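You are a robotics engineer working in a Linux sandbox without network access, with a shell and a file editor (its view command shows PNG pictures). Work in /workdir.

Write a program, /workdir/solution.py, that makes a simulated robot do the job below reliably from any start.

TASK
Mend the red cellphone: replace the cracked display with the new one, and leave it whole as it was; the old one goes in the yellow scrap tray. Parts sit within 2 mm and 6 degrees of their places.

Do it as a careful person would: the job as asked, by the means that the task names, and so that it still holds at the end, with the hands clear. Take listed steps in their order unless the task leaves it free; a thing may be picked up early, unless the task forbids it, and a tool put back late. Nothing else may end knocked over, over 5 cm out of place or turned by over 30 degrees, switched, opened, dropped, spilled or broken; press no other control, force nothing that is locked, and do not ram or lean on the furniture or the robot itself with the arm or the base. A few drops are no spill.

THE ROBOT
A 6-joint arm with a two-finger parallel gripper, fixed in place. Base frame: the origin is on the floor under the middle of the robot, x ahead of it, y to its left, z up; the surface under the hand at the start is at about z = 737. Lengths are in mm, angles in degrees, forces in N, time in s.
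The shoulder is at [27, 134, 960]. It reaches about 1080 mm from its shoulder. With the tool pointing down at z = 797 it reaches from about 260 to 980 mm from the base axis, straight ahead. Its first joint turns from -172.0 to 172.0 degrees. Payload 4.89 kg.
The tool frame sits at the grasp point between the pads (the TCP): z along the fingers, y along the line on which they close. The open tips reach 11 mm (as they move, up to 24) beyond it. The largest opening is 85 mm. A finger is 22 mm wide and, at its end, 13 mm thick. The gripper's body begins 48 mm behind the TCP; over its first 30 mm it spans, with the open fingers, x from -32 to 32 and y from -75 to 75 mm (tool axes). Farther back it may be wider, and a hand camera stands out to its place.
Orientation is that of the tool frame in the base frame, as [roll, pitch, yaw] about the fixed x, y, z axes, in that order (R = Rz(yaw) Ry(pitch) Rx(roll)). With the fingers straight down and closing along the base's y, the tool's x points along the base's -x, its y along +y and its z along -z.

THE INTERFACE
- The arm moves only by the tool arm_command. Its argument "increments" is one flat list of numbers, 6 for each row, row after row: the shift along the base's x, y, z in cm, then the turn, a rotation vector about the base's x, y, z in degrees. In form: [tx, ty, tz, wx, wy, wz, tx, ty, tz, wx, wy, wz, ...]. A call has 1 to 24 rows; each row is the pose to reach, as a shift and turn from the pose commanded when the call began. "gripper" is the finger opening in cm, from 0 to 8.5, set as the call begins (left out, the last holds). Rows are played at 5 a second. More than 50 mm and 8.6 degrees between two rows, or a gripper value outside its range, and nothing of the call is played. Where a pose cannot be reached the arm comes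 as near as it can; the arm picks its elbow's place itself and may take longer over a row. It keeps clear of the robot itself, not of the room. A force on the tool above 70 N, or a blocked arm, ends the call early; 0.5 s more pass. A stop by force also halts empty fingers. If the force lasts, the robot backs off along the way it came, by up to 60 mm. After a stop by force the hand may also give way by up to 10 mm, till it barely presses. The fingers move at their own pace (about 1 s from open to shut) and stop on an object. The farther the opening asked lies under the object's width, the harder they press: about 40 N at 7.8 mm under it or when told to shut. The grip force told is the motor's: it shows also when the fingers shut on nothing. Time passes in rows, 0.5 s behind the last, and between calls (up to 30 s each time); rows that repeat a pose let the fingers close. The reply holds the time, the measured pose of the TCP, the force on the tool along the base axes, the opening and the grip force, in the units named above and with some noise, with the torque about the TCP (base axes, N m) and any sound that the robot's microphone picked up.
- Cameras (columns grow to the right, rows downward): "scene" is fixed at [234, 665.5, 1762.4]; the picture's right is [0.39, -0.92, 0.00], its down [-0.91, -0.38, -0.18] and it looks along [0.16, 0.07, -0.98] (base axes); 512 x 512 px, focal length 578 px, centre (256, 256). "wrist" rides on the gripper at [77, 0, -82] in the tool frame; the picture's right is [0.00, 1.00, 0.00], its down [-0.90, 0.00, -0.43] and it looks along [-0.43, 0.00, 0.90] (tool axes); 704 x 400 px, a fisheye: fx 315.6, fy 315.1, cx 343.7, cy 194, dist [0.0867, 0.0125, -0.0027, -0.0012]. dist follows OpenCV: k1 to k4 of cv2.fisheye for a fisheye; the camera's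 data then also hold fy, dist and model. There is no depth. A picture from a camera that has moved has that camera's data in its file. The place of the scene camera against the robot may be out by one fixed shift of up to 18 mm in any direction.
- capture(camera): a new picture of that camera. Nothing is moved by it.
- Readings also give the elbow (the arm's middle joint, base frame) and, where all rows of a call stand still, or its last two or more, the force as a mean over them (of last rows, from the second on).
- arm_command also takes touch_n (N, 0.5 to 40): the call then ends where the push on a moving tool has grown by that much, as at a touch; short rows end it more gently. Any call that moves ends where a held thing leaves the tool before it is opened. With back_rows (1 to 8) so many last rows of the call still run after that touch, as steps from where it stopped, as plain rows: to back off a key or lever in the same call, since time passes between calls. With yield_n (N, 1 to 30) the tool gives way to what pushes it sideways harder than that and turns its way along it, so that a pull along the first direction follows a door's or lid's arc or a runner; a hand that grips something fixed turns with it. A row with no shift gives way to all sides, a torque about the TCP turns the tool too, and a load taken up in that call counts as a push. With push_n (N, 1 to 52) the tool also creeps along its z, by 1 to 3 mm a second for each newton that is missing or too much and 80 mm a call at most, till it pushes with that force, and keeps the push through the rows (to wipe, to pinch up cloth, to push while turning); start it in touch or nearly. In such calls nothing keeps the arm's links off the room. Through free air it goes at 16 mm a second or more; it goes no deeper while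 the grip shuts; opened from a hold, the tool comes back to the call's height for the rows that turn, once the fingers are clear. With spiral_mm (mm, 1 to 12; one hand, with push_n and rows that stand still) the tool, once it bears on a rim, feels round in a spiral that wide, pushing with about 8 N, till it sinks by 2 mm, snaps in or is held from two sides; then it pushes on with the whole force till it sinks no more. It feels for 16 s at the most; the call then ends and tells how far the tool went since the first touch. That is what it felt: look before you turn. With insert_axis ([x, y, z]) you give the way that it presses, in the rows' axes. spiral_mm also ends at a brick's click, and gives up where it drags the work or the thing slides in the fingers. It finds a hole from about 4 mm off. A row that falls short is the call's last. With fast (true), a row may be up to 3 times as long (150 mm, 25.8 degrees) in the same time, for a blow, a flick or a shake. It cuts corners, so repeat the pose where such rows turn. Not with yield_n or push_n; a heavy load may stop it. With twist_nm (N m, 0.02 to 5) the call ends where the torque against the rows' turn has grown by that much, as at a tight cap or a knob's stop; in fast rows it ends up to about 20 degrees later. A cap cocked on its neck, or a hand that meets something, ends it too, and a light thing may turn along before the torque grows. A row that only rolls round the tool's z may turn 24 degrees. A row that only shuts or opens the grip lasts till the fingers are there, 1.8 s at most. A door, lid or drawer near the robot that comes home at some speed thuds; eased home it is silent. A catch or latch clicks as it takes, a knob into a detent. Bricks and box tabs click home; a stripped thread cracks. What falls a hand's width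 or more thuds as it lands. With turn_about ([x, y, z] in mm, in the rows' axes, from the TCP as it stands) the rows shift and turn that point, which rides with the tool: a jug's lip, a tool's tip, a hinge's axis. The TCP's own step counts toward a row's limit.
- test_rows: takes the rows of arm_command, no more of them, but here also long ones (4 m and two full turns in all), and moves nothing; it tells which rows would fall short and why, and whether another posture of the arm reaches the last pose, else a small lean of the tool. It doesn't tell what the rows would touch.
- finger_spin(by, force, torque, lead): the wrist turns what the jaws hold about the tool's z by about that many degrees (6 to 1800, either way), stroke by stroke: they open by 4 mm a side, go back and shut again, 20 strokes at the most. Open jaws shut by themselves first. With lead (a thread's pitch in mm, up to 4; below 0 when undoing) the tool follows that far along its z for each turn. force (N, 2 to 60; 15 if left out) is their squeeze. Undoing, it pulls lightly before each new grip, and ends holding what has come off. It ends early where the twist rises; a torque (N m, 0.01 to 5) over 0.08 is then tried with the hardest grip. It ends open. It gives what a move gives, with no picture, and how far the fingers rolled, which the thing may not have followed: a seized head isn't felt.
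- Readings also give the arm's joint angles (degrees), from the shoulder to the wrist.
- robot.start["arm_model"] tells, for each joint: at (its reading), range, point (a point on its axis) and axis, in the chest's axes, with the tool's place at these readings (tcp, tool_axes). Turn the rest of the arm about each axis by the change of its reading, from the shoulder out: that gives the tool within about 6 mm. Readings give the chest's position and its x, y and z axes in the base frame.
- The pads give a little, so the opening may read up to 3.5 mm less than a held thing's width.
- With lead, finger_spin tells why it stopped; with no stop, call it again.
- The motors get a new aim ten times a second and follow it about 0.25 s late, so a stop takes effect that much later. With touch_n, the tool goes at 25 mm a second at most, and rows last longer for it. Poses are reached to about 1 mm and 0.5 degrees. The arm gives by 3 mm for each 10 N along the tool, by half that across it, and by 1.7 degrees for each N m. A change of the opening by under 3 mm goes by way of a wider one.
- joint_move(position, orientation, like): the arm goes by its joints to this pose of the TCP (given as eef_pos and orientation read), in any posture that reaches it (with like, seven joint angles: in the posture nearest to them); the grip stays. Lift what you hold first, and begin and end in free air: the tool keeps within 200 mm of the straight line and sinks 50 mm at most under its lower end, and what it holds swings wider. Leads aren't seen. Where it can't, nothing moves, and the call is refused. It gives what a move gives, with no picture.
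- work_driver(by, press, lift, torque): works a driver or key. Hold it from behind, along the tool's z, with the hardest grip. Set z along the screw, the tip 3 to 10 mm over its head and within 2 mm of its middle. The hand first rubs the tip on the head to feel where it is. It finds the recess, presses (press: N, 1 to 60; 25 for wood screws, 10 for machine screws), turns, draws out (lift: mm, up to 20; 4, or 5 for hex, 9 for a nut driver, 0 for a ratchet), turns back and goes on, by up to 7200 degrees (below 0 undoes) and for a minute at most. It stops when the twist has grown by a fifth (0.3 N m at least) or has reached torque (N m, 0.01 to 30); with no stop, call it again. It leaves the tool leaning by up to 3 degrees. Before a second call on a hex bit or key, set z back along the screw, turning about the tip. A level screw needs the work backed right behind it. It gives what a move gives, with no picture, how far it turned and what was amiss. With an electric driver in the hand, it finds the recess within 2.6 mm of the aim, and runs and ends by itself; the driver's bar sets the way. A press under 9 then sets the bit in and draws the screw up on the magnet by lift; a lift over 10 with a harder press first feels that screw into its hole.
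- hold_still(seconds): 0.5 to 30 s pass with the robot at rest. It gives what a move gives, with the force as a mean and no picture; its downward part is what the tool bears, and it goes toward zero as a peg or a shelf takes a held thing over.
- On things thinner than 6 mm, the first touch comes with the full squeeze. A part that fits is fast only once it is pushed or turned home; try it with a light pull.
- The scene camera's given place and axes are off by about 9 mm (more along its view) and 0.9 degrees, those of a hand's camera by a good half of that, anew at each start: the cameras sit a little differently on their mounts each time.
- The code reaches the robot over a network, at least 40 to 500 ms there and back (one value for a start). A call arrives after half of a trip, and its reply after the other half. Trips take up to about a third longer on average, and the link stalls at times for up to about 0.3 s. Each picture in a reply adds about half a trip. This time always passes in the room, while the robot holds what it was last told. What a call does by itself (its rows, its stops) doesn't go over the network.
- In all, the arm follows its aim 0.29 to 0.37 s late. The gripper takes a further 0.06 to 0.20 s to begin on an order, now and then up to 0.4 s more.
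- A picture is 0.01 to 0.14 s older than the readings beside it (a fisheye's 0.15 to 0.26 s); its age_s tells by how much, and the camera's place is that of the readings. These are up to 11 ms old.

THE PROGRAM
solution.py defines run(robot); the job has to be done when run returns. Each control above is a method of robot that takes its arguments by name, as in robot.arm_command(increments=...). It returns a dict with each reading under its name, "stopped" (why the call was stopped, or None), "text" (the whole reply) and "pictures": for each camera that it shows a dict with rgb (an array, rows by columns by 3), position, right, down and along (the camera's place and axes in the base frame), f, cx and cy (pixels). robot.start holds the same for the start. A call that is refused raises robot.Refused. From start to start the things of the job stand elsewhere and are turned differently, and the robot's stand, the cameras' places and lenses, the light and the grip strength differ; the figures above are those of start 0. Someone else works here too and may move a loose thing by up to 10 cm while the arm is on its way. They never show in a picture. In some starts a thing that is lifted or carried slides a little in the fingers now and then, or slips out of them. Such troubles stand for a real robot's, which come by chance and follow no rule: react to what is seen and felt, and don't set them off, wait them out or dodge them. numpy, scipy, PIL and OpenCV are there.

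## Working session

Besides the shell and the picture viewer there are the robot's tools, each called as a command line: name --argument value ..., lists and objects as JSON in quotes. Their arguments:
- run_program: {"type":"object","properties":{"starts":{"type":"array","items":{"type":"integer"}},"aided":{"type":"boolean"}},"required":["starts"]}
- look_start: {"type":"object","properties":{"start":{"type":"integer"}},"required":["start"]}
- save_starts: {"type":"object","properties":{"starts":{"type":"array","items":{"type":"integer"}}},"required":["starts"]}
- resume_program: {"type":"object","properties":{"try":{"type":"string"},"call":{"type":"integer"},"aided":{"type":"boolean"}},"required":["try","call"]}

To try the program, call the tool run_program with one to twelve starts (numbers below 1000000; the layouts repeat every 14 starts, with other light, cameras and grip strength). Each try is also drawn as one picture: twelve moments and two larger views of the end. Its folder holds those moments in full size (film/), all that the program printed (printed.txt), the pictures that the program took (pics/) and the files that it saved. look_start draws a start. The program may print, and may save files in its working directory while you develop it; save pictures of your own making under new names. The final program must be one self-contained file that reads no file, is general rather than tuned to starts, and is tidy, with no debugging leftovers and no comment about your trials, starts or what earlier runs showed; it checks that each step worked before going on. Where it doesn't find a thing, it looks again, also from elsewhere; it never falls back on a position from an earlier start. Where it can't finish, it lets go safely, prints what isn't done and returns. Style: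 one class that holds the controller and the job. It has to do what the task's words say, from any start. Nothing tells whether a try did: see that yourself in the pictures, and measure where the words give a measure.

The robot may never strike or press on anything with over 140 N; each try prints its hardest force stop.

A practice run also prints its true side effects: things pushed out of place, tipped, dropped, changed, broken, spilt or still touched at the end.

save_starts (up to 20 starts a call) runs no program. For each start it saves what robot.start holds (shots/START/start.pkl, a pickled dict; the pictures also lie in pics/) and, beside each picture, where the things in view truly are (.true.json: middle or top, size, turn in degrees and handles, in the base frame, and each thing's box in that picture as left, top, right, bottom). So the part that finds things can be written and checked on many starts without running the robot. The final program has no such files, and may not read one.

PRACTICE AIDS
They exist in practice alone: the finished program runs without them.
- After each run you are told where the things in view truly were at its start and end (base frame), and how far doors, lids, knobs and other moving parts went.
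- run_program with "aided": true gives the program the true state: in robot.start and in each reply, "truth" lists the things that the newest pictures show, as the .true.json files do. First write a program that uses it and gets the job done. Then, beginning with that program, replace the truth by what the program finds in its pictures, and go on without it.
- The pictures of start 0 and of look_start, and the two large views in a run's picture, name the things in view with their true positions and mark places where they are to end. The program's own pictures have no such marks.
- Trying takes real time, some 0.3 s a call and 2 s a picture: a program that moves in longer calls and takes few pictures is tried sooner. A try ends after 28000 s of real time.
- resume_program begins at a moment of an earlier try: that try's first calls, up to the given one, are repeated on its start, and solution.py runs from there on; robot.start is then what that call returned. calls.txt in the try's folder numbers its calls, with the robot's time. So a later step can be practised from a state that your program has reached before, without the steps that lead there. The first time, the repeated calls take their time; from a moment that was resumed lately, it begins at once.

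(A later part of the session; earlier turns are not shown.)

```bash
        here = (carry(inv(self.phone), self.aim)[:2] + MAP_RADIUS) / MAP_CELL
        cost = MAP_CELL * norm(cells - here, axis=2)
        cost += 30000 * covered(part.length / 2 + 10, part.width / 2 + 26)
        cost += 200 * covered(part.length / 2 + 25, part.width / 2 + 40)
        under = covered(part.length / 2, part.width / 2)
        for share in np.linspace(0.1, 0.9, 9):
            way = np.clip(np.int32(here + share * (cells - here)), 0, len(chart) - 1)
            cost += 25 * under[way[..., 0], way[..., 1]]
        best = np.unravel_index(np.argmin(cost), cost.shape)
        return flat(self.phone @ pose((*(np.multiply(best, MAP_CELL) - MAP_RADIUS), 0)), self.mat)

    # ---------------------------------------------------------------- handling

    def feel_height(self):
        """Touch the holder on both sides of the phone; correct all heights by that."""
        opening = SHELL.width + 9
        contact = raised(self.facing(self.phone), finger_reach(opening) - BOARD_OVER_HOLDER)
        self.travel(raised(contact, 22), opening=opening)
        self.settle(raised(contact, 22))
        self.lower(raised(contact, 6))
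        if not self.touch(14):
            raise Trouble('the holder is not where it was seen')
        error = self.tool[2, 3] - finger_reach(self.opening) + BOARD_OVER_HOLDER - self.phone[2, 3]
        self.phone = self.where[SHELL.name] = raised(self.phone, error)
        self.mount = pose((0, 0, -error)) @ self.mount
        self.mat = self.phone[2, 3] - BOARD_OVER_MAT
        for part in (BEZEL, OLD):
            self.where[part.name] = self.home(part)

    def grips(self, part, frame):
        """Ways to grip a part, best first: its pose in the hand, the width between the pads."""
        options = []
        for turn, width, length in ((0, part.width, part.length), (90, part.length, part.width)):
            if width > 70:
                continue
            for along in (0, -length / 6, length / 6, -length / 3, length / 3):
                spot = pose(turn=(0, 0, turn)) @ pose((along, 0, 0))
                tips = carry(frame @ spot, [(x, y * (width / 2 + out), 0) for x in (-11, 0, 11)
                                            for y in (-1, 1) for out in (3, 9, 15)])
                buried = max((self.ground(tips) - tips[:, 2]).max(), 0)
                hands = [spot @ pose((0, 0, finger_reach(width)), (0, 0, flip)) @ DOWN for flip in (0, 180)]
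                hand = min(hands, key=lambda h: max(abs(self.twist(at @ h)) for at in (frame, self.home(part))))
                options.append((buried + abs(along) / 6 + turn / 90, inv(hand), width))
        options = [option[1:] for option in sorted(options, key=lambda option: option[0])]
        first = self.failed_grips % min(len(options), 4)
        return options[first:] + options[:first]

    def pick(self, part, frame):
        """Grip and lift a part. Tells whether it is held across, with the tips level with its foot."""
        in_phone = self.seated(part, frame)
        resting = in_phone or self.on_mat(frame)
        if resting:
            frame = self.home(part) if in_phone else flat(frame, self.mat)
        elif tilt_of(frame) < 2:
            frame = flat(frame, frame[2, 3])
        # The shell is flush with the phone's body, so the tips have to stop above the seam.
        over_seam = part is SHELL and self.ground(frame[None, :3, 3])[0] > frame[2, 3] - 2.5 > self.mat + 15
        for in_hand, width in self.grips(part, frame):
            opening = width + (4.6 if in_phone and not over_seam else 7.5)
            level = frame @ inv(in_hand)
            hover = level @ pose((0, 0, -part.height - 4))
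            self.travel(hover, opening=opening)
            self.settle(hover)
            if over_seam:
                self.lower(level @ pose((0, 0, -0.9)))
                self.settle(level @ pose((0, 0, -0.9)), tolerance=0.55)
            else:
                self.touch(part.height + (8 if resting else 5.5))
            short = finger_reach(width) - finger_reach(opening) - (inv(level) @ self.tool)[2, 3]
            if over_seam or short < part.height - 0.6:
                break
            self.move(hover @ pose((0, 0, -3)), step=4)
        else:
            raise Trouble(f'there is no room for the fingers at the {part.name}')
        self.grip(width - 5.5)
        if abs(self.opening - width) > 2:
            self.failed_grips += 1
            self.grip(opening)
            raise Trouble(f'the fingers missed the {part.name}')
        seen = inv(self.tool) @ frame
        in_hand[::2, 3] = seen[::2, 3]
        self.held, self.in_hand, self.span, self.latched = part, in_hand, self.opening, False
        if self.shift((0, 0, 14), step=3, touch_n=25):
            self.failed_grips += 1
            self.release()
            raise Trouble(f'the {part.name} does not come up')
        return width == part.width and abs(short) < 1.8

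    def look_in_hand(self):
        """Measure how the held part sits between the pads, where it can slide and pitch."""
        across = abs(self.in_hand[1, 1]) > 0.7
        slack = (3, 0.3, 3, 0.3, 6, 0.3) if across else (0.3, 3, 3, 6, 0.3, 0.3)
        view = self.picture()
        fits = [self.fit(self.held, self.tool @ pose((x, 0, 0)) @ self.in_hand, [view], slack) for x in (0, -4, 4)]
        frame, quality = max(fits, key=lambda fit: fit[1])
        if quality > 0.5:
            self.in_hand = inv(self.tool) @ frame
        return quality > 0.5

    def lay(self):
        """Lay the held part flat on the mat, in line with the phone."""
        part = self.held
        for tries_left in (2, 1, 0):
            spot = self.free_spot(part)
            self.travel(raised(spot @ inv(self.in_hand), 30))
            self.look_in_hand()
            goal = spot @ inv(self.in_hand)
            self.move(raised(goal, 30))
            if not self.move(raised(goal, 7), step=4, touch_n=3):
                self.touch(14)
            if self.tool[2, 3] - goal[2, 3] < 4.5 or not tries_left:
                break
            self.block(self.clutter, spot, part.length / 2 + 10, part.width / 2 + 10)
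        self.release()

    def drop_in_tray(self, tray):
        for _ in range(3):
            floor = raised(tray, TRAY_FLOOR + finger_reach(self.span))
            goal = self.facing(floor @ pose(turn=(0, 0, 90)))
            self.travel(raised(goal, 45) @ pose((-20, 0, 0)))
            if self.fit(TRAY, tray, [self.picture()], (3, 3, 1, 0.1, 0.1, 2))[1] > 0.45:
                break
            self.lay()
            raise Trouble('the tray has been moved')
        self.travel(raised(goal, 7))
        self.touch(14)
        if self.tool[2, 3] - goal[2, 3] > 8:
            raise Trouble('the floor of the tray is not where it was seen')
        self.release()

    def insert(self, part):
        """Set the held part into its seat and let go. Tells whether that worked."""
        square = self.in_hand.copy()
        self.travel(raised(self.home(part) @ inv(square), 14))
        if not self.look_in_hand():
            return False
        slid = inv(square) @ self.in_hand
        if norm(turn_of(slid)) > 2.5 or abs(slid[2, 3]) > 2 or abs(slid[0, 3]) > 8:
            return False
        square[:3, 3] = self.in_hand[0, 3], 0, finger_reach(self.span)
        goal = self.home(part) @ inv(square)
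        self.settle(raised(goal, 8), tolerance=1)
        self.settle(raised(goal, 5.5), tolerance=0.6)
        self.touch(9)
        # Under a light load, work the part toward its place till it sinks in.
        for nudge in range(24):
            error = self.tool[:3, 3] - goal[:3, 3]
            sunk = error[2] < part.play
            if self.latched or sunk and abs(error @ goal[:3, 0]) < 0.6:
                self.release()
                return True
            feel = 0 if sunk else nudge // 6 * 0.3
            wish = goal[:3, :2] @ (feel * np.cos(2.4 * nudge), feel * np.sin(2.4 * nudge))
            step = 0.6 * (wish - error)
            step[2] = np.clip(0.3 * (self.load - (1 if sunk else 2.5)), -1, 1.5)
            self.shift(step, hold=3)
        return False

    def press(self, part):
        """Press a part home by its side rails. Tells whether it snapped in."""
        top = raised(self.facing(self.home(part)), part.height + finger_reach(part.rails))
        self.travel(raised(top, 6), opening=part.rails)
        self.settle(raised(top, 5), tolerance=0.7)
        self.touch(8)
        if self.tool[2, 3] - top[2, 3] < 2:
            for _ in range(8):
                if self.latched or self.load > 15:
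                    break
                self.shift((0, 0, -1), step=0.5, hold=3)
        self.move(raised(top, 10), step=4)
        return self.latched

    def release(self):
        part, self.held = self.held, None
        self.where[part.name] = self.tool @ self.in_hand
        self.grip(self.span + 5.5)
        self.shift((0, 0, 14), step=4)

    def let_go(self):
        if self.held is not None:
            self.lay()

    # ---------------------------------------------------------------- finding things

    def phone_spots(self):
        """Where to look for the phone: red on blue in the scene picture, then all along the table."""
        picture = self.robot.capture(camera='scene')['pictures']['scene']
        view = self.view_of(picture, self.camera_of(picture) @ inv(self.mount))
        cell, radius = 5, 950
        levels, seen = self.plan_view(view, pose((0, 0, self.mat + BOARD_OVER_MAT)), radius, cell)
        red = np.clip(levels[..., RED] - 2 * np.abs(levels[..., YELLOW]), 0, None) * seen
        blue = np.clip(np.minimum(-levels[..., RED], -levels[..., YELLOW]), 0, None) * seen
        score = cv2.GaussianBlur(red, (0, 0), 15 / cell) * cv2.GaussianBlur(blue, (0, 0), 25 / cell)
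        spots = [np.multiply(peak, cell) - radius for peak in self.peaks(score, 3, 120 // cell)]
        spots += [650 * np.array([np.cos(angle), np.sin(angle)]) for angle in np.radians((0, 30, 60, -30, -60))]
        return [pose((*spot, self.mat), (0, 0, np.degrees(np.arctan2(*spot[::-1]))))
                for spot in spots if 300 < norm(spot) < radius]

    def calibrate(self, guess):
        """Fit the phone's pose and the camera's mount to views from all round the phone."""
        views, own = [], []
        twist = self.twist(self.facing(guess))
        turns = [np.clip(twist - np.copysign(by, twist), -130, 130) - twist for by in (180, 90)]
        for turn, side, height in ((turns[0], 0, 75), (turns[1], 0, 65), (0, 75, 80), (0, -75, 80), (0, 0, 55)):
            spot = self.facing(raised(guess, SHELL.height))
            self.travel(spot @ pose(turn=(0, 0, -turn)) @ pose((-22, side, -height)), hold=2)
            views.append(self.picture())
            found = self.sightings(SHELL, views[-1], guess, 40, (guess[2, 3] - self.mat,), cell=2)
            if not found:
                raise Trouble('the phone is not where it was seen')
            own.append(found[0])
            guess = flat(found[0], found[0][2, 3])
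        mount = self.mount
        self.phone, quality = self.fit(SHELL, guess, views, LEVEL, (20, 4, 2, 1.5, 1.5), own)
        if quality < 0.8:
            self.mount = mount
            raise Trouble('the views of the phone disagree')
        self.phone = flat(self.phone, self.phone[2, 3])
        self.mat = self.phone[2, 3] - BOARD_OVER_MAT

    def overviews(self, turn):
        """Pictures that together show the mat around the phone."""
        for ahead in (-95, 80):
            self.travel(self.facing(flat(self.phone, self.mat) @ pose(turn=(0, 0, turn)))
                        @ pose((-ahead, 0, -240)), opening=85, hold=2)
            yield self.picture()

    def locate(self, part, views=()):
        """Measure a thing's pose: where it was last, or else wherever the overviews show it."""
        def guesses():
            if part.name in self.where:
                yield self.where[part.name]
            for batch in (views, self.overviews(0), self.overviews(90)):
                for view in batch:
                    cell = 2 if part.length > 100 else 1
                    yield from self.sightings(part, view, self.phone, MAP_RADIUS, (2,), cell)
                    if part is not TRAY and batch is not views:
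                        yield from self.sightings(part, view, self.phone, 100, (13, 25), cell)

        for guess in guesses():
            frame = self.inspect(part, guess)
            if frame is not None:
                self.where[part.name] = frame
                return frame
        raise Trouble(f'the {part.name} is not to be seen')

    def inspect(self, part, guess):
        """The pose of a thing near a guess, from two close views; None if it isn't there."""
        views = []
        for side in (35, -35):
            self.travel(self.eye_pose(guess, part.height + 35 + 0.45 * part.length, 22, side), opening=85, hold=2)
            views.append(self.picture())
            frame, quality = self.fit(part, guess, views, FREE if len(views) == 2 else (5, 5, 1, 10, 10, 5))
            if quality < 0.7 and len(views) == 1:
                heights = (0,) if part is TRAY else (1, 7, 15, 25)
                found = self.sightings(part, views[0], guess, 60, heights, 1)
                if not found:
                    return None
                frame = found[0]
            guess = frame
        if quality < 0.7 or part in (NEW, OLD) and self.cracked(frame, views) != (part is OLD):
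            return None
        return frame

    def eye_pose(self, frame, height, ahead, side=0):
        return self.facing(flat(frame, frame[2, 3])) @ pose((-ahead, side, -height))

    def cracked(self, frame, views):
        """Whether thin bright lines run over a display's glass."""
        scores = []
        for view in views:
            glass = self.plan_view(view, frame @ pose((3, 0, NEW.height)), 11, 0.4)[0][..., LIGHT]
            lines = cv2.morphologyEx(cv2.GaussianBlur(glass, (0, 0), 1), cv2.MORPH_TOPHAT, np.ones((7, 7), np.uint8))
            scores.append(np.percentile(lines, 93))
        return np.mean(scores) > 9

    # ---------------------------------------------------------------- seeing

    @staticmethod
    def camera_of(picture):
        camera = pose(picture['position'])
        axes = np.column_stack([picture['right'], picture['down'], picture['along']])
        camera[:3, :3] = Rotation.from_matrix(axes).as_matrix()
        return camera

    @staticmethod
    def view_of(picture, tool, opening=None):
        return View(np.float32(picture['rgb']) @ CHANNELS.T, picture, tool, opening)

    def picture(self):
        return self.view_of(self.robot.capture(camera='wrist')['pictures']['wrist'], self.tool, self.opening)

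    def project(self, view, points):
        lens = view.lens
        local = carry(inv(view.tool @ self.mount), points)
        off_axis = np.hypot(local[..., 0], local[..., 1]) + 1e-9
        angle = np.arctan2(off_axis, local[..., 2])
        if lens.get('model') == 'fisheye':
            spread = angle * np.polyval([*lens['dist'][::-1], 1], np.minimum(angle, 1.4) ** 2)
        else:
            spread = np.tan(np.minimum(angle, 1.5))
        focal = lens['f'], lens.get('fy', lens['f'])
        return local[..., :2] * (spread / off_axis)[..., None] * focal + (lens['cx'], lens['cy'])

    def visible(self, view, points):
        """Which points lie in the picture and not behind the fingers."""
        pixels = self.project(view, points)
        rows, columns = view.levels.shape[:2]
        inside = ((pixels > 4) & (pixels < (columns - 5, rows - 16))).all(-1)
        if view.opening is None:
            return inside
        eye = self.mount[:3, 3]
        ray = carry(inv(view.tool), points) - eye
        ahead = np.maximum(-ray[..., 0], 1e-6)
        enters, leaves = (eye[0] - 13) / ahead, np.minimum((eye[0] + 13) / ahead, 1)
        hidden = ((enters < 1) & (eye[2] + enters * ray[..., 2] < finger_reach(view.opening) + 2)
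                  & (np.abs(eye[1] + leaves * ray[..., 1]) > view.opening / 2 + 1.5))
        return inside & ~hidden

    def plan_view(self, view, frame, radius, cell):
        """The picture redrawn on a square of the frame's xy plane, and which cells it shows."""
        span = np.arange(-radius, radius + cell / 2, cell)
        points = carry(frame, np.stack(np.meshgrid(span, span, [0], indexing='ij'), -1)[:, :, 0])
        pixels = np.float32(self.project(view, points))
        levels = cv2.remap(view.levels, pixels[..., 0], pixels[..., 1], cv2.INTER_LINEAR,
                           borderMode=cv2.BORDER_REPLICATE)
        return levels, self.visible(view, points)

    @staticmethod
    def peaks(score, count, apart):
        score = np.float32(score).copy()
        for _ in range(count):
            row, column = np.unravel_index(np.argmax(score), score.shape)
            yield row, column
            cv2.circle(score, (int(column), int(row)), int(apart), 0, -1)

    def sightings(self, part, view, near, radius, heights, cell):
        """Poses at which a part's outline fits one picture, best first."""
        fits = [self.fit(part, guess, [view], (5, 5, 5, 10, 10, 5), (6, 4, 3, 2, 1.5)) for height in heights
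                for guess in self.search(part, view, (*near[:2, 3], self.mat + height), radius, cell)]
        return [frame for frame, quality in sorted(fits, key=lambda fit: -fit[1]) if quality > 0.7]

    def search(self, part, view, centre, radius, cell):
        """Slide and turn a part's outline over a level plane; give the best matches."""
        points, outward, channels, sides = part.outline
        margin = int(np.hypot(part.length, part.width) / 2 / cell) + 2
        half = int(radius / cell)
        levels, seen = self.plan_view(view, pose(np.add(centre, (0, 0, part.height))), (half + margin) * cell, cell)
        slopes = np.stack(np.gradient(cv2.GaussianBlur(levels, (0, 0), 0.9), axis=(0, 1)))
        slopes *= seen[..., None] / (np.hypot(*slopes) + 2)
        slopes = np.ascontiguousarray(np.moveaxis(slopes, 3, 1))
        size = 2 * half + 1
        best, best_yaw = np.zeros((2, size, size), np.float32)
        for yaw in range(0, 360, 4):
            turned = pose(turn=(0, 0, yaw))
            fields = np.tensordot(np.float32(turned[:2, :2].T), slopes, 1)
            cells = np.int32(np.rint(carry(turned, points[:, 0]) / cell)) + margin
            score = np.zeros_like(best)
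            for (row, column, _), out, channel, side in zip(cells, outward, channels, sides):
                patch = fields[abs(out[1]), channel, row:row + size, column:column + size]
                (np.subtract if side * out.sum() > 0 else np.add)(score, patch, out=score)
            best_yaw[score > best] = yaw
            best = np.maximum(best, score)
        return [pose(np.add(centre, ((row - half) * cell, (column - half) * cell, 0)), (0, 0, best_yaw[row, column]))
                for row, column in self.peaks(best, 5, 12 / cell)]

    def edges(self, part, frame, view, reach):
        """For each sample of the outline, the matching edge within so many pixels."""
        local, outward, channels, sides = part.outline
        index = np.arange(len(local))
        points, outward = carry(frame, local), outward @ frame[:3, :3].T
        pixels = self.project(view, points)
        along = self.project(view, points[:, 0] + np.cross(frame[:3, 2], outward)) - pixels[:, 0]
        along /= norm(along, axis=1, keepdims=True) + 1e-9
        normals = along[:, ::-1] * (1, -1)
        normals *= np.sign(np.sum(normals * (self.project(view, points[:, 0] + outward) - pixels[:, 0]), 1))[:, None]
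        rim = np.argmax(sides[:, None] * np.sum(pixels * normals[:, None], 2), 1)
        pixels = pixels[index, rim]
        steps = np.arange(-reach - 0.5, reach + 0.51, 0.25)
        taps = (pixels[:, None, None] + steps[:, None, None] * normals[:, None, None]
                + np.arange(-2, 3)[:, None] * along[:, None, None])
        taps = np.float32(taps.reshape(len(local), -1, 2))
        levels = cv2.remap(view.levels, taps[..., 0], taps[..., 1], cv2.INTER_CUBIC)[index, :, channels]
        levels = levels.reshape(len(local), len(steps), -1).mean(2)
        slope = sides[:, None] * (levels[:, :-4] - levels[:, 4:])
        before, peak, after, steps = slope[:, :-2], slope[:, 1:-1], slope[:, 2:], steps[3:-3]
        score = ((peak >= before) & (peak > after) & (peak > 3)) * np.abs(peak) * np.exp(-2 * (steps / reach) ** 2)
        best = np.argmax(score, 1)
        before, peak, after = before[index, best], peak[index, best], after[index, best]
        seen = self.visible(view, points[index, rim])
        weights = seen * (score[index, best] > 0) * np.clip(peak / 15, 0, 1)
        offsets = (weights > 0) * (steps[best] + (before - after) / 8 / np.minimum(before - 2 * peak + after, -1e-6))
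        return Edges(local[index, rim], pixels + offsets[:, None] * normals, normals, weights, seen)

    def fit(self, part, guess, views, slack, reaches=(10, 7, 5, 3, 2, 1.5, 1.5), own=None):
        """Fit a part's pose to pictures; give it with the share of the outline that agrees.

        With the pose that each view shows on its own, the camera's mount is fitted too.
        """
        slack = np.array(slack + MOUNT if own else slack, float)
        mount, calibrating = self.mount, bool(own)

        def place(state):
            change = state * slack
            if calibrating:
                self.mount = mount @ pose(change[6:9], change[9:])
            return guess @ pose(change[:3], change[3:6])

        def errors(state):
            frame = place(state)
            return np.concatenate([np.sum((self.project(view, carry(frame, e.points)) - e.pixels) * e.normals, 1)
                                   for view, e in zip(views, found)])

        state = np.zeros(len(slack))
        for reach in reaches:
            frames = own or [place(state)] * len(views)
            found = [self.edges(part, frame, view, 2 if own else reach) for frame, view in zip(frames, views)]
            own = None
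            weights, error = np.concatenate([e.weights for e in found]), errors(state)
            slopes = np.column_stack([(errors(state + d) - error) / 1e-3 for d in np.eye(len(state)) * 1e-3])
            step = np.zeros(len(state))
            for scale in reach * np.array([1, 0.6, 0.4, 0.3, 0.3]):
                weighted = slopes.T * weights / (1 + ((error + slopes @ step) / scale) ** 2) ** 2
                step = -np.linalg.solve(weighted @ slopes + np.eye(len(state)), weighted @ error + state)
            state = state + step
        agree = np.sum(weights * (np.abs(errors(state)) < 1.2))
        return place(state), agree / max(sum(e.seen.sum() for e in found), 0.6 * len(weights))

    # ---------------------------------------------------------------- moving

    def note(self, reply):
        self.tool = pose(reply['eef_pos'])
        self.tool[:3, :3] = Rotation.from_euler('xyz', reply['orientation'], degrees=True).as_matrix()
        self.opening = reply['opening']
        self.load = reply.get('mean force', reply['force'])[2]

    def command(self, rows, opening=None, touch_n=None):
        """Play rows of (shift, turn). Tells whether a touch ended them."""
        options = {} if touch_n is None else {'touch_n': touch_n}
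        if opening is not None:
            options['gripper'] = opening / 10
        rows = np.array(rows, float)
        reply = self.robot.arm_command(increments=(rows / (10, 10, 10, 1, 1, 1)).ravel().tolist(), **options)
        self.note(reply)
        stopped = reply['stopped']
        self.aim = self.tool[:3, 3].copy() if stopped else self.aim + rows[-1, :3]
        heard = str(reply.get('heard', ''))
        if 'snap' in heard or 'pop' in heard:
            self.latched = heard.rfind('snap') > heard.rfind('pop')
        if self.held is not None and (self.opening < self.span - 2.5 or 'left the tool' in (stopped or '')):
            part, self.held = self.held, None
            fallen = self.tool @ self.in_hand
            self.where[part.name] = flat(fallen, self.ground(fallen[None, :3, 3])[0])
            raise Trouble(f'the {part.name} slipped out of the fingers')
        if stopped and touch_n is None:
            raise Trouble(stopped)
        return bool(stopped)

    def grip(self, opening):
        self.command(np.zeros((3, 6)), opening)

    def shift(self, by, step=20, hold=0, **options):
        count = max(1, int(np.ceil(norm(by) / step)))
        shares = np.minimum(np.arange(1, count + hold + 1) / count, 1)
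        return self.command(np.outer(shares, (*by, 0, 0, 0)), **options)

    def touch(self, depth):
        """Creep along the fingers till something is felt."""
        return self.shift(self.tool[:3, 2] * depth, step=0.8, touch_n=2)

    @staticmethod
    def twist(tool):
        """How far the wrist is turned from its middle, where the camera is toward the base."""
        return wrap(yaw_of(tool @ DOWN) - np.degrees(np.arctan2(tool[1, 3], tool[0, 3])))

    def facing(self, frame):
        """The tool pointing down on a frame, in line with it, with the wrist the less turned."""
        return min((frame @ pose(turn=(0, 0, flip)) @ DOWN for flip in (0, 180)), key=lambda t: abs(self.twist(t)))

    def move(self, goal, step=20, hold=1, **options):
        """Go straight to a pose, turning the way that keeps the wrist within its range."""
        shift = goal[:3, 3] - self.aim
        spin = self.twist(goal) - self.twist(self.tool) + wrap(np.degrees(
            np.arctan2(goal[1, 3], goal[0, 3]) - np.arctan2(self.tool[1, 3], self.tool[0, 3])))
        lean = turn_of(pose(turn=(0, 0, -spin)) @ goal @ inv(self.tool))
        count = max(1, int(np.ceil(max(norm(shift) / step, (abs(spin) + norm(lean)) / 7.5))))
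        shares = np.minimum(np.arange(count + hold + 1) / count, 1)
        turns = [pose(turn=(0, 0, spin * share)) @ pose(turn=lean * share) for share in shares]
        for start in range(0, len(shares) - 1, 20):
            rows = [(*(shift * (shares[row] - shares[start])), *turn_of(turns[row] @ inv(turns[start])))
                    for row in range(start + 1, min(start + 21, len(shares)))]
            if self.command(rows, **options):
                return True
        return False

    def lower(self, goal):
        if self.move(goal, step=4, touch_n=4):
            raise Trouble('something is in the way')

    def settle(self, goal, tolerance=0.8):
        """Go to a near pose and repeat that till the arm is measured there."""
        for _ in range(10):
            if np.abs(goal[:3, 3] - self.tool[:3, 3]).max() < tolerance:
                return
            lag = self.tool[:3, 3] - self.aim
            self.aim = self.aim + 0.15 * lag
            self.move(pose(-0.35 * lag) @ goal, step=4)

    def travel(self, goal, opening=None, hold=1):
        """Go to a pose by a way that clears the phone and the tray."""
        def clear(tool):
            return self.mat + BOARD_OVER_MAT + 36 + max(tilt_of(tool), tilt_of(goal))

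        if self.aim[2] < clear(self.tool) - 1:
            self.shift((0, 0, clear(self.tool) - self.aim[2]), step=10)
        lift = max(clear(goal) - goal[2, 3], 0)
        self.move(raised(goal, lift), step=40 if self.held is None else 18, hold=hold, opening=opening)
        if lift > 0:
            if lift > 6:
                self.settle(raised(goal, lift), tolerance=1.5)
            self.lower(goal)


def run(robot):
    Mender(robot).run()
EOF
cat > dev/debug.py <<'EOF'


# ---- development wrapper
import pickle, time
np.set_printoptions(precision=2, suppress=True, linewidth=220)
def V(T): return np.r_[T[:3,3], turn_of(T)]
class Dbg(Mender):
    npic=0; ncall=0
    def command(s, rows, opening=None, touch_n=None):
        try: return super().command(rows, opening, touch_n)
        finally:
            r=s.last
            s.log('   cmd t',r['clock'],'n',len(rows),'p',r['eef_pos'],'o',r['orientation'],'aim',s.aim,'F',r.get('mean force',r['force']),'op',r['opening'],r['finger_force'],'T' if touch_n else '',(r['stopped'] or '')[:70],r.get('heard',''))
    def log(s,*a):
        with open('log.txt','a') as f: print(*a,file=f)
    def note(s, reply): s.last=reply; super().note(reply)
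    def picture(s):
        r=s.robot.capture(camera='wrist'); s.npic+=1
        pickle.dump(dict(pic=r['pictures']['wrist'],tool=s.tool,opening=s.opening,mount=s.mount,phone=s.phone,mat=s.mat,in_hand=s.in_hand,truth=r.get('truth')),open(f'v{s.npic:03d}.pkl','wb'))
        t=r.get('truth') or []; t=t['things'] if isinstance(t,dict) else t
        s.log('  PIC',s.npic,[(x['name'][:5],x['centre'],x['yaw'],x['tilt']) for x in t if 'display' in x['name'] or 'shell' in x['name']])
        return s.view_of(r['pictures']['wrist'], s.tool, s.opening)
    def fit(s,part,guess,views,*a,**k):
        T,q=super().fit(part,guess,views,*a,**k); s.lastq=q
        if q>0.6 or len(views)>1: s.log('     fit',part.name,len(views),V(T),'q%.2f'%q)
        return T,q
    def look_in_hand(s):
        h=s.in_hand; ok=super().look_in_hand(); s.log('  INHAND',s.held.name,ok,V(inv(h)@s.in_hand),s.in_hand[:3,3]); return ok
    def locate(s,part,*a):
        T=super().locate(part,*a); s.log(' LOC',part.name,V(T),'q%.2f'%s.lastq); return T
    def feel_height(s):
        z=s.phone[2,3]; super().feel_height(); s.log(' PHONE',V(s.phone),'vision z %.2f'%z)
    def free_spot(s,part):
        T=super().free_spot(part); s.log(' SPOT',part.name,V(T)); cv2.imwrite('clutter.png',s.clutter*255); return T
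    def work(s,name,step):
        s.log('STEP',name,s.last['clock'],'cpu',round(time.process_time())); return super().work(name,step)
    def pick(s,part,f):
        s.log(' PICK',part.name); r=super().pick(part,f); s.log(' PICKED',r); return r
    def insert(s,part):
        s.log(' INSERT',part.name); r=super().insert(part); s.log(' INSERTED',r,s.latched); return r
    def press(s,part):
        s.log(' PRESS',part.name); r=super().press(part); s.log(' PRESSED',r); return r
def run(robot):
    Dbg(robot).run()
EOF
cat > dev/t13.py <<'EOF'
import sys,time,pickle,types; sys.path.insert(0,'dev')
from main import *
np.set_printoptions(precision=0,suppress=True,linewidth=200)
for s in range(14):
    st=pickle.load(open(f'shots/{s}/start.pkl','rb'))
    r=types.SimpleNamespace(start=st,capture=lambda camera:st)
    m=Mender(r); print(s,[x[:2,3] for x in m.phone_spots()[:3]],st['eef_pos'],st['orientation'])
EOF
python dev/t13.py
```

```text
0 [array([395., 715.]), array([280., 680.]), array([650.,   0.])] [393.5, 219.3, 1030.1] [180.0, 0.0, -180.0]
1 [array([360., 715.]), array([720., 545.]), array([650.,   0.])] [405.9, 304.9, 1016.5] [180.0, 0.0, -179.9]
2 [array([345., 685.]), array([720., 550.]), array([650.,   0.])] [62.8, 531.2, 1046.6] [180.0, 0.0, -180.0]
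3 [array([375., 690.]), array([775., 500.]), array([650.,   0.])] [-57.1, 427.9, 1073.1] [179.9, 0.0, -179.9]
4 [array([355., 690.]), array([670., 630.]), array([675., 510.])] [334.4, 382.3, 1080.1] [180.0, 0.0, 180.0]
5 [array([340., 710.]), array([725., 560.]), array([650.,   0.])] [524.7, 245.2, 1000.0] [-180.0, 0.0, -180.0]
6 [array([360., 680.]), array([685., 655.]), array([680., 535.])] [76.5, 571.4, 1072.5] [180.0, 0.0, 180.0]
7 [array([350., 700.]), array([770., 460.]), array([650.,   0.])] [-144.6, 568.5, 1024.9] [180.0, 0.0, -180.0]
8 [array([395., 710.]), array([740., 560.]), array([650.,   0.])] [92.8, 427.1, 1067.6] [180.0, 0.0, -180.0]
9 [array([355., 680.]), array([725., 540.]), array([650.,   0.])] [462.3, 360.2, 1062.3] [-180.0, 0.0, 180.0]
10 [array([370., 680.]), array([700., 640.]), array([695., 520.])] [55.9, 445.5, 1053.6] [-180.0, 0.0, 180.0]
11 [array([365., 740.]), array([725., 600.]), array([730., 480.])] [157.4, 466.3, 1079.6] [180.0, 0.0, -180.0]
12 [array([385., 725.]), array([695., 610.]), array([700., 490.])] [213.5, 559.3, 1023.7] [-180.0, 0.0, 180.0]
13 [array([355., 700.]), array([685., 595.]), array([650.,   0.])] [419.1, 391.4, 1085.3] [180.0, 0.0, 180.0]
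```

```bash
cd /workdir; cat dev/main.py dev/debug.py > solution.py; python -c "import solution"
```

```text
(no output)
```

run_program --starts '[0]' --aided true

```text
start 0: the program ran to its end; ended at 440 s after 304 calls; force stops 0; side effects: none; picture: runs/015_start0/film.png
truly, at the start (base frame, mm): keypad middle [323.0, 700.0, 762.0], turned -90.0 degrees; new display middle [278.0, 832.0, 743.0], turned -77.0 degrees; cellphone body middle [350.0, 700.0, 756.0], turned -90.0 degrees; display bezel middle [375.0, 700.0, 761.0], turned -90.0 degrees; red front shell middle [350.0, 700.0, 762.0], turned -90.0 degrees; cracked display middle [375.0, 700.0, 761.0], turned -90.0 degrees; scrap top [452.0, 572.0, 741.0], turned -85.0 degrees; orange cloth middle [349.0, 309.0, 749.0]; yellow neck ring middle [552.0, 193.0, 740.0], turned -90.0 degrees; mist pump middle [555.0, 115.0, 749.0], turned 174.0 degrees; pink cloth middle [534.0, 363.0, 752.0]; purple bottle middle [552.0, 25.0, 787.0], turned -90.0 degrees; leaflet middle [724.0, 25.0, 868.0], turned -90.0 degrees
truly, at the end (base frame, mm): keypad middle [324.0, 700.0, 762.0], turned -90.0 degrees; new display middle [375.0, 700.0, 761.0], turned -90.0 degrees; cellphone body middle [350.0, 700.0, 756.0], turned -90.0 degrees; display bezel middle [375.0, 700.0, 761.0], turned -90.0 degrees; red front shell middle [350.0, 700.0, 762.0], turned -90.0 degrees; cracked display middle [453.0, 571.0, 742.0], turned -85.0 degrees; scrap top [452.0, 572.0, 741.0], turned -85.0 degrees; yellow scrap tray middle [452.0, 572.0, 749.0], turned -85.0 degrees; pink cloth middle [534.0, 363.0, 752.0]; orange cloth middle [349.0, 309.0, 749.0]; leaflet middle [765.0, 693.0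, 868.0], turned -91.0 degrees; yellow neck ring middle [552.0, 193.0, 740.0], turned -90.0 degrees; mist pump middle [555.0, 115.0, 749.0], turned 174.0 degrees
fit the front shell: the fingers missed the front shell
The phone is mended and the cracked display is in the tray.
```

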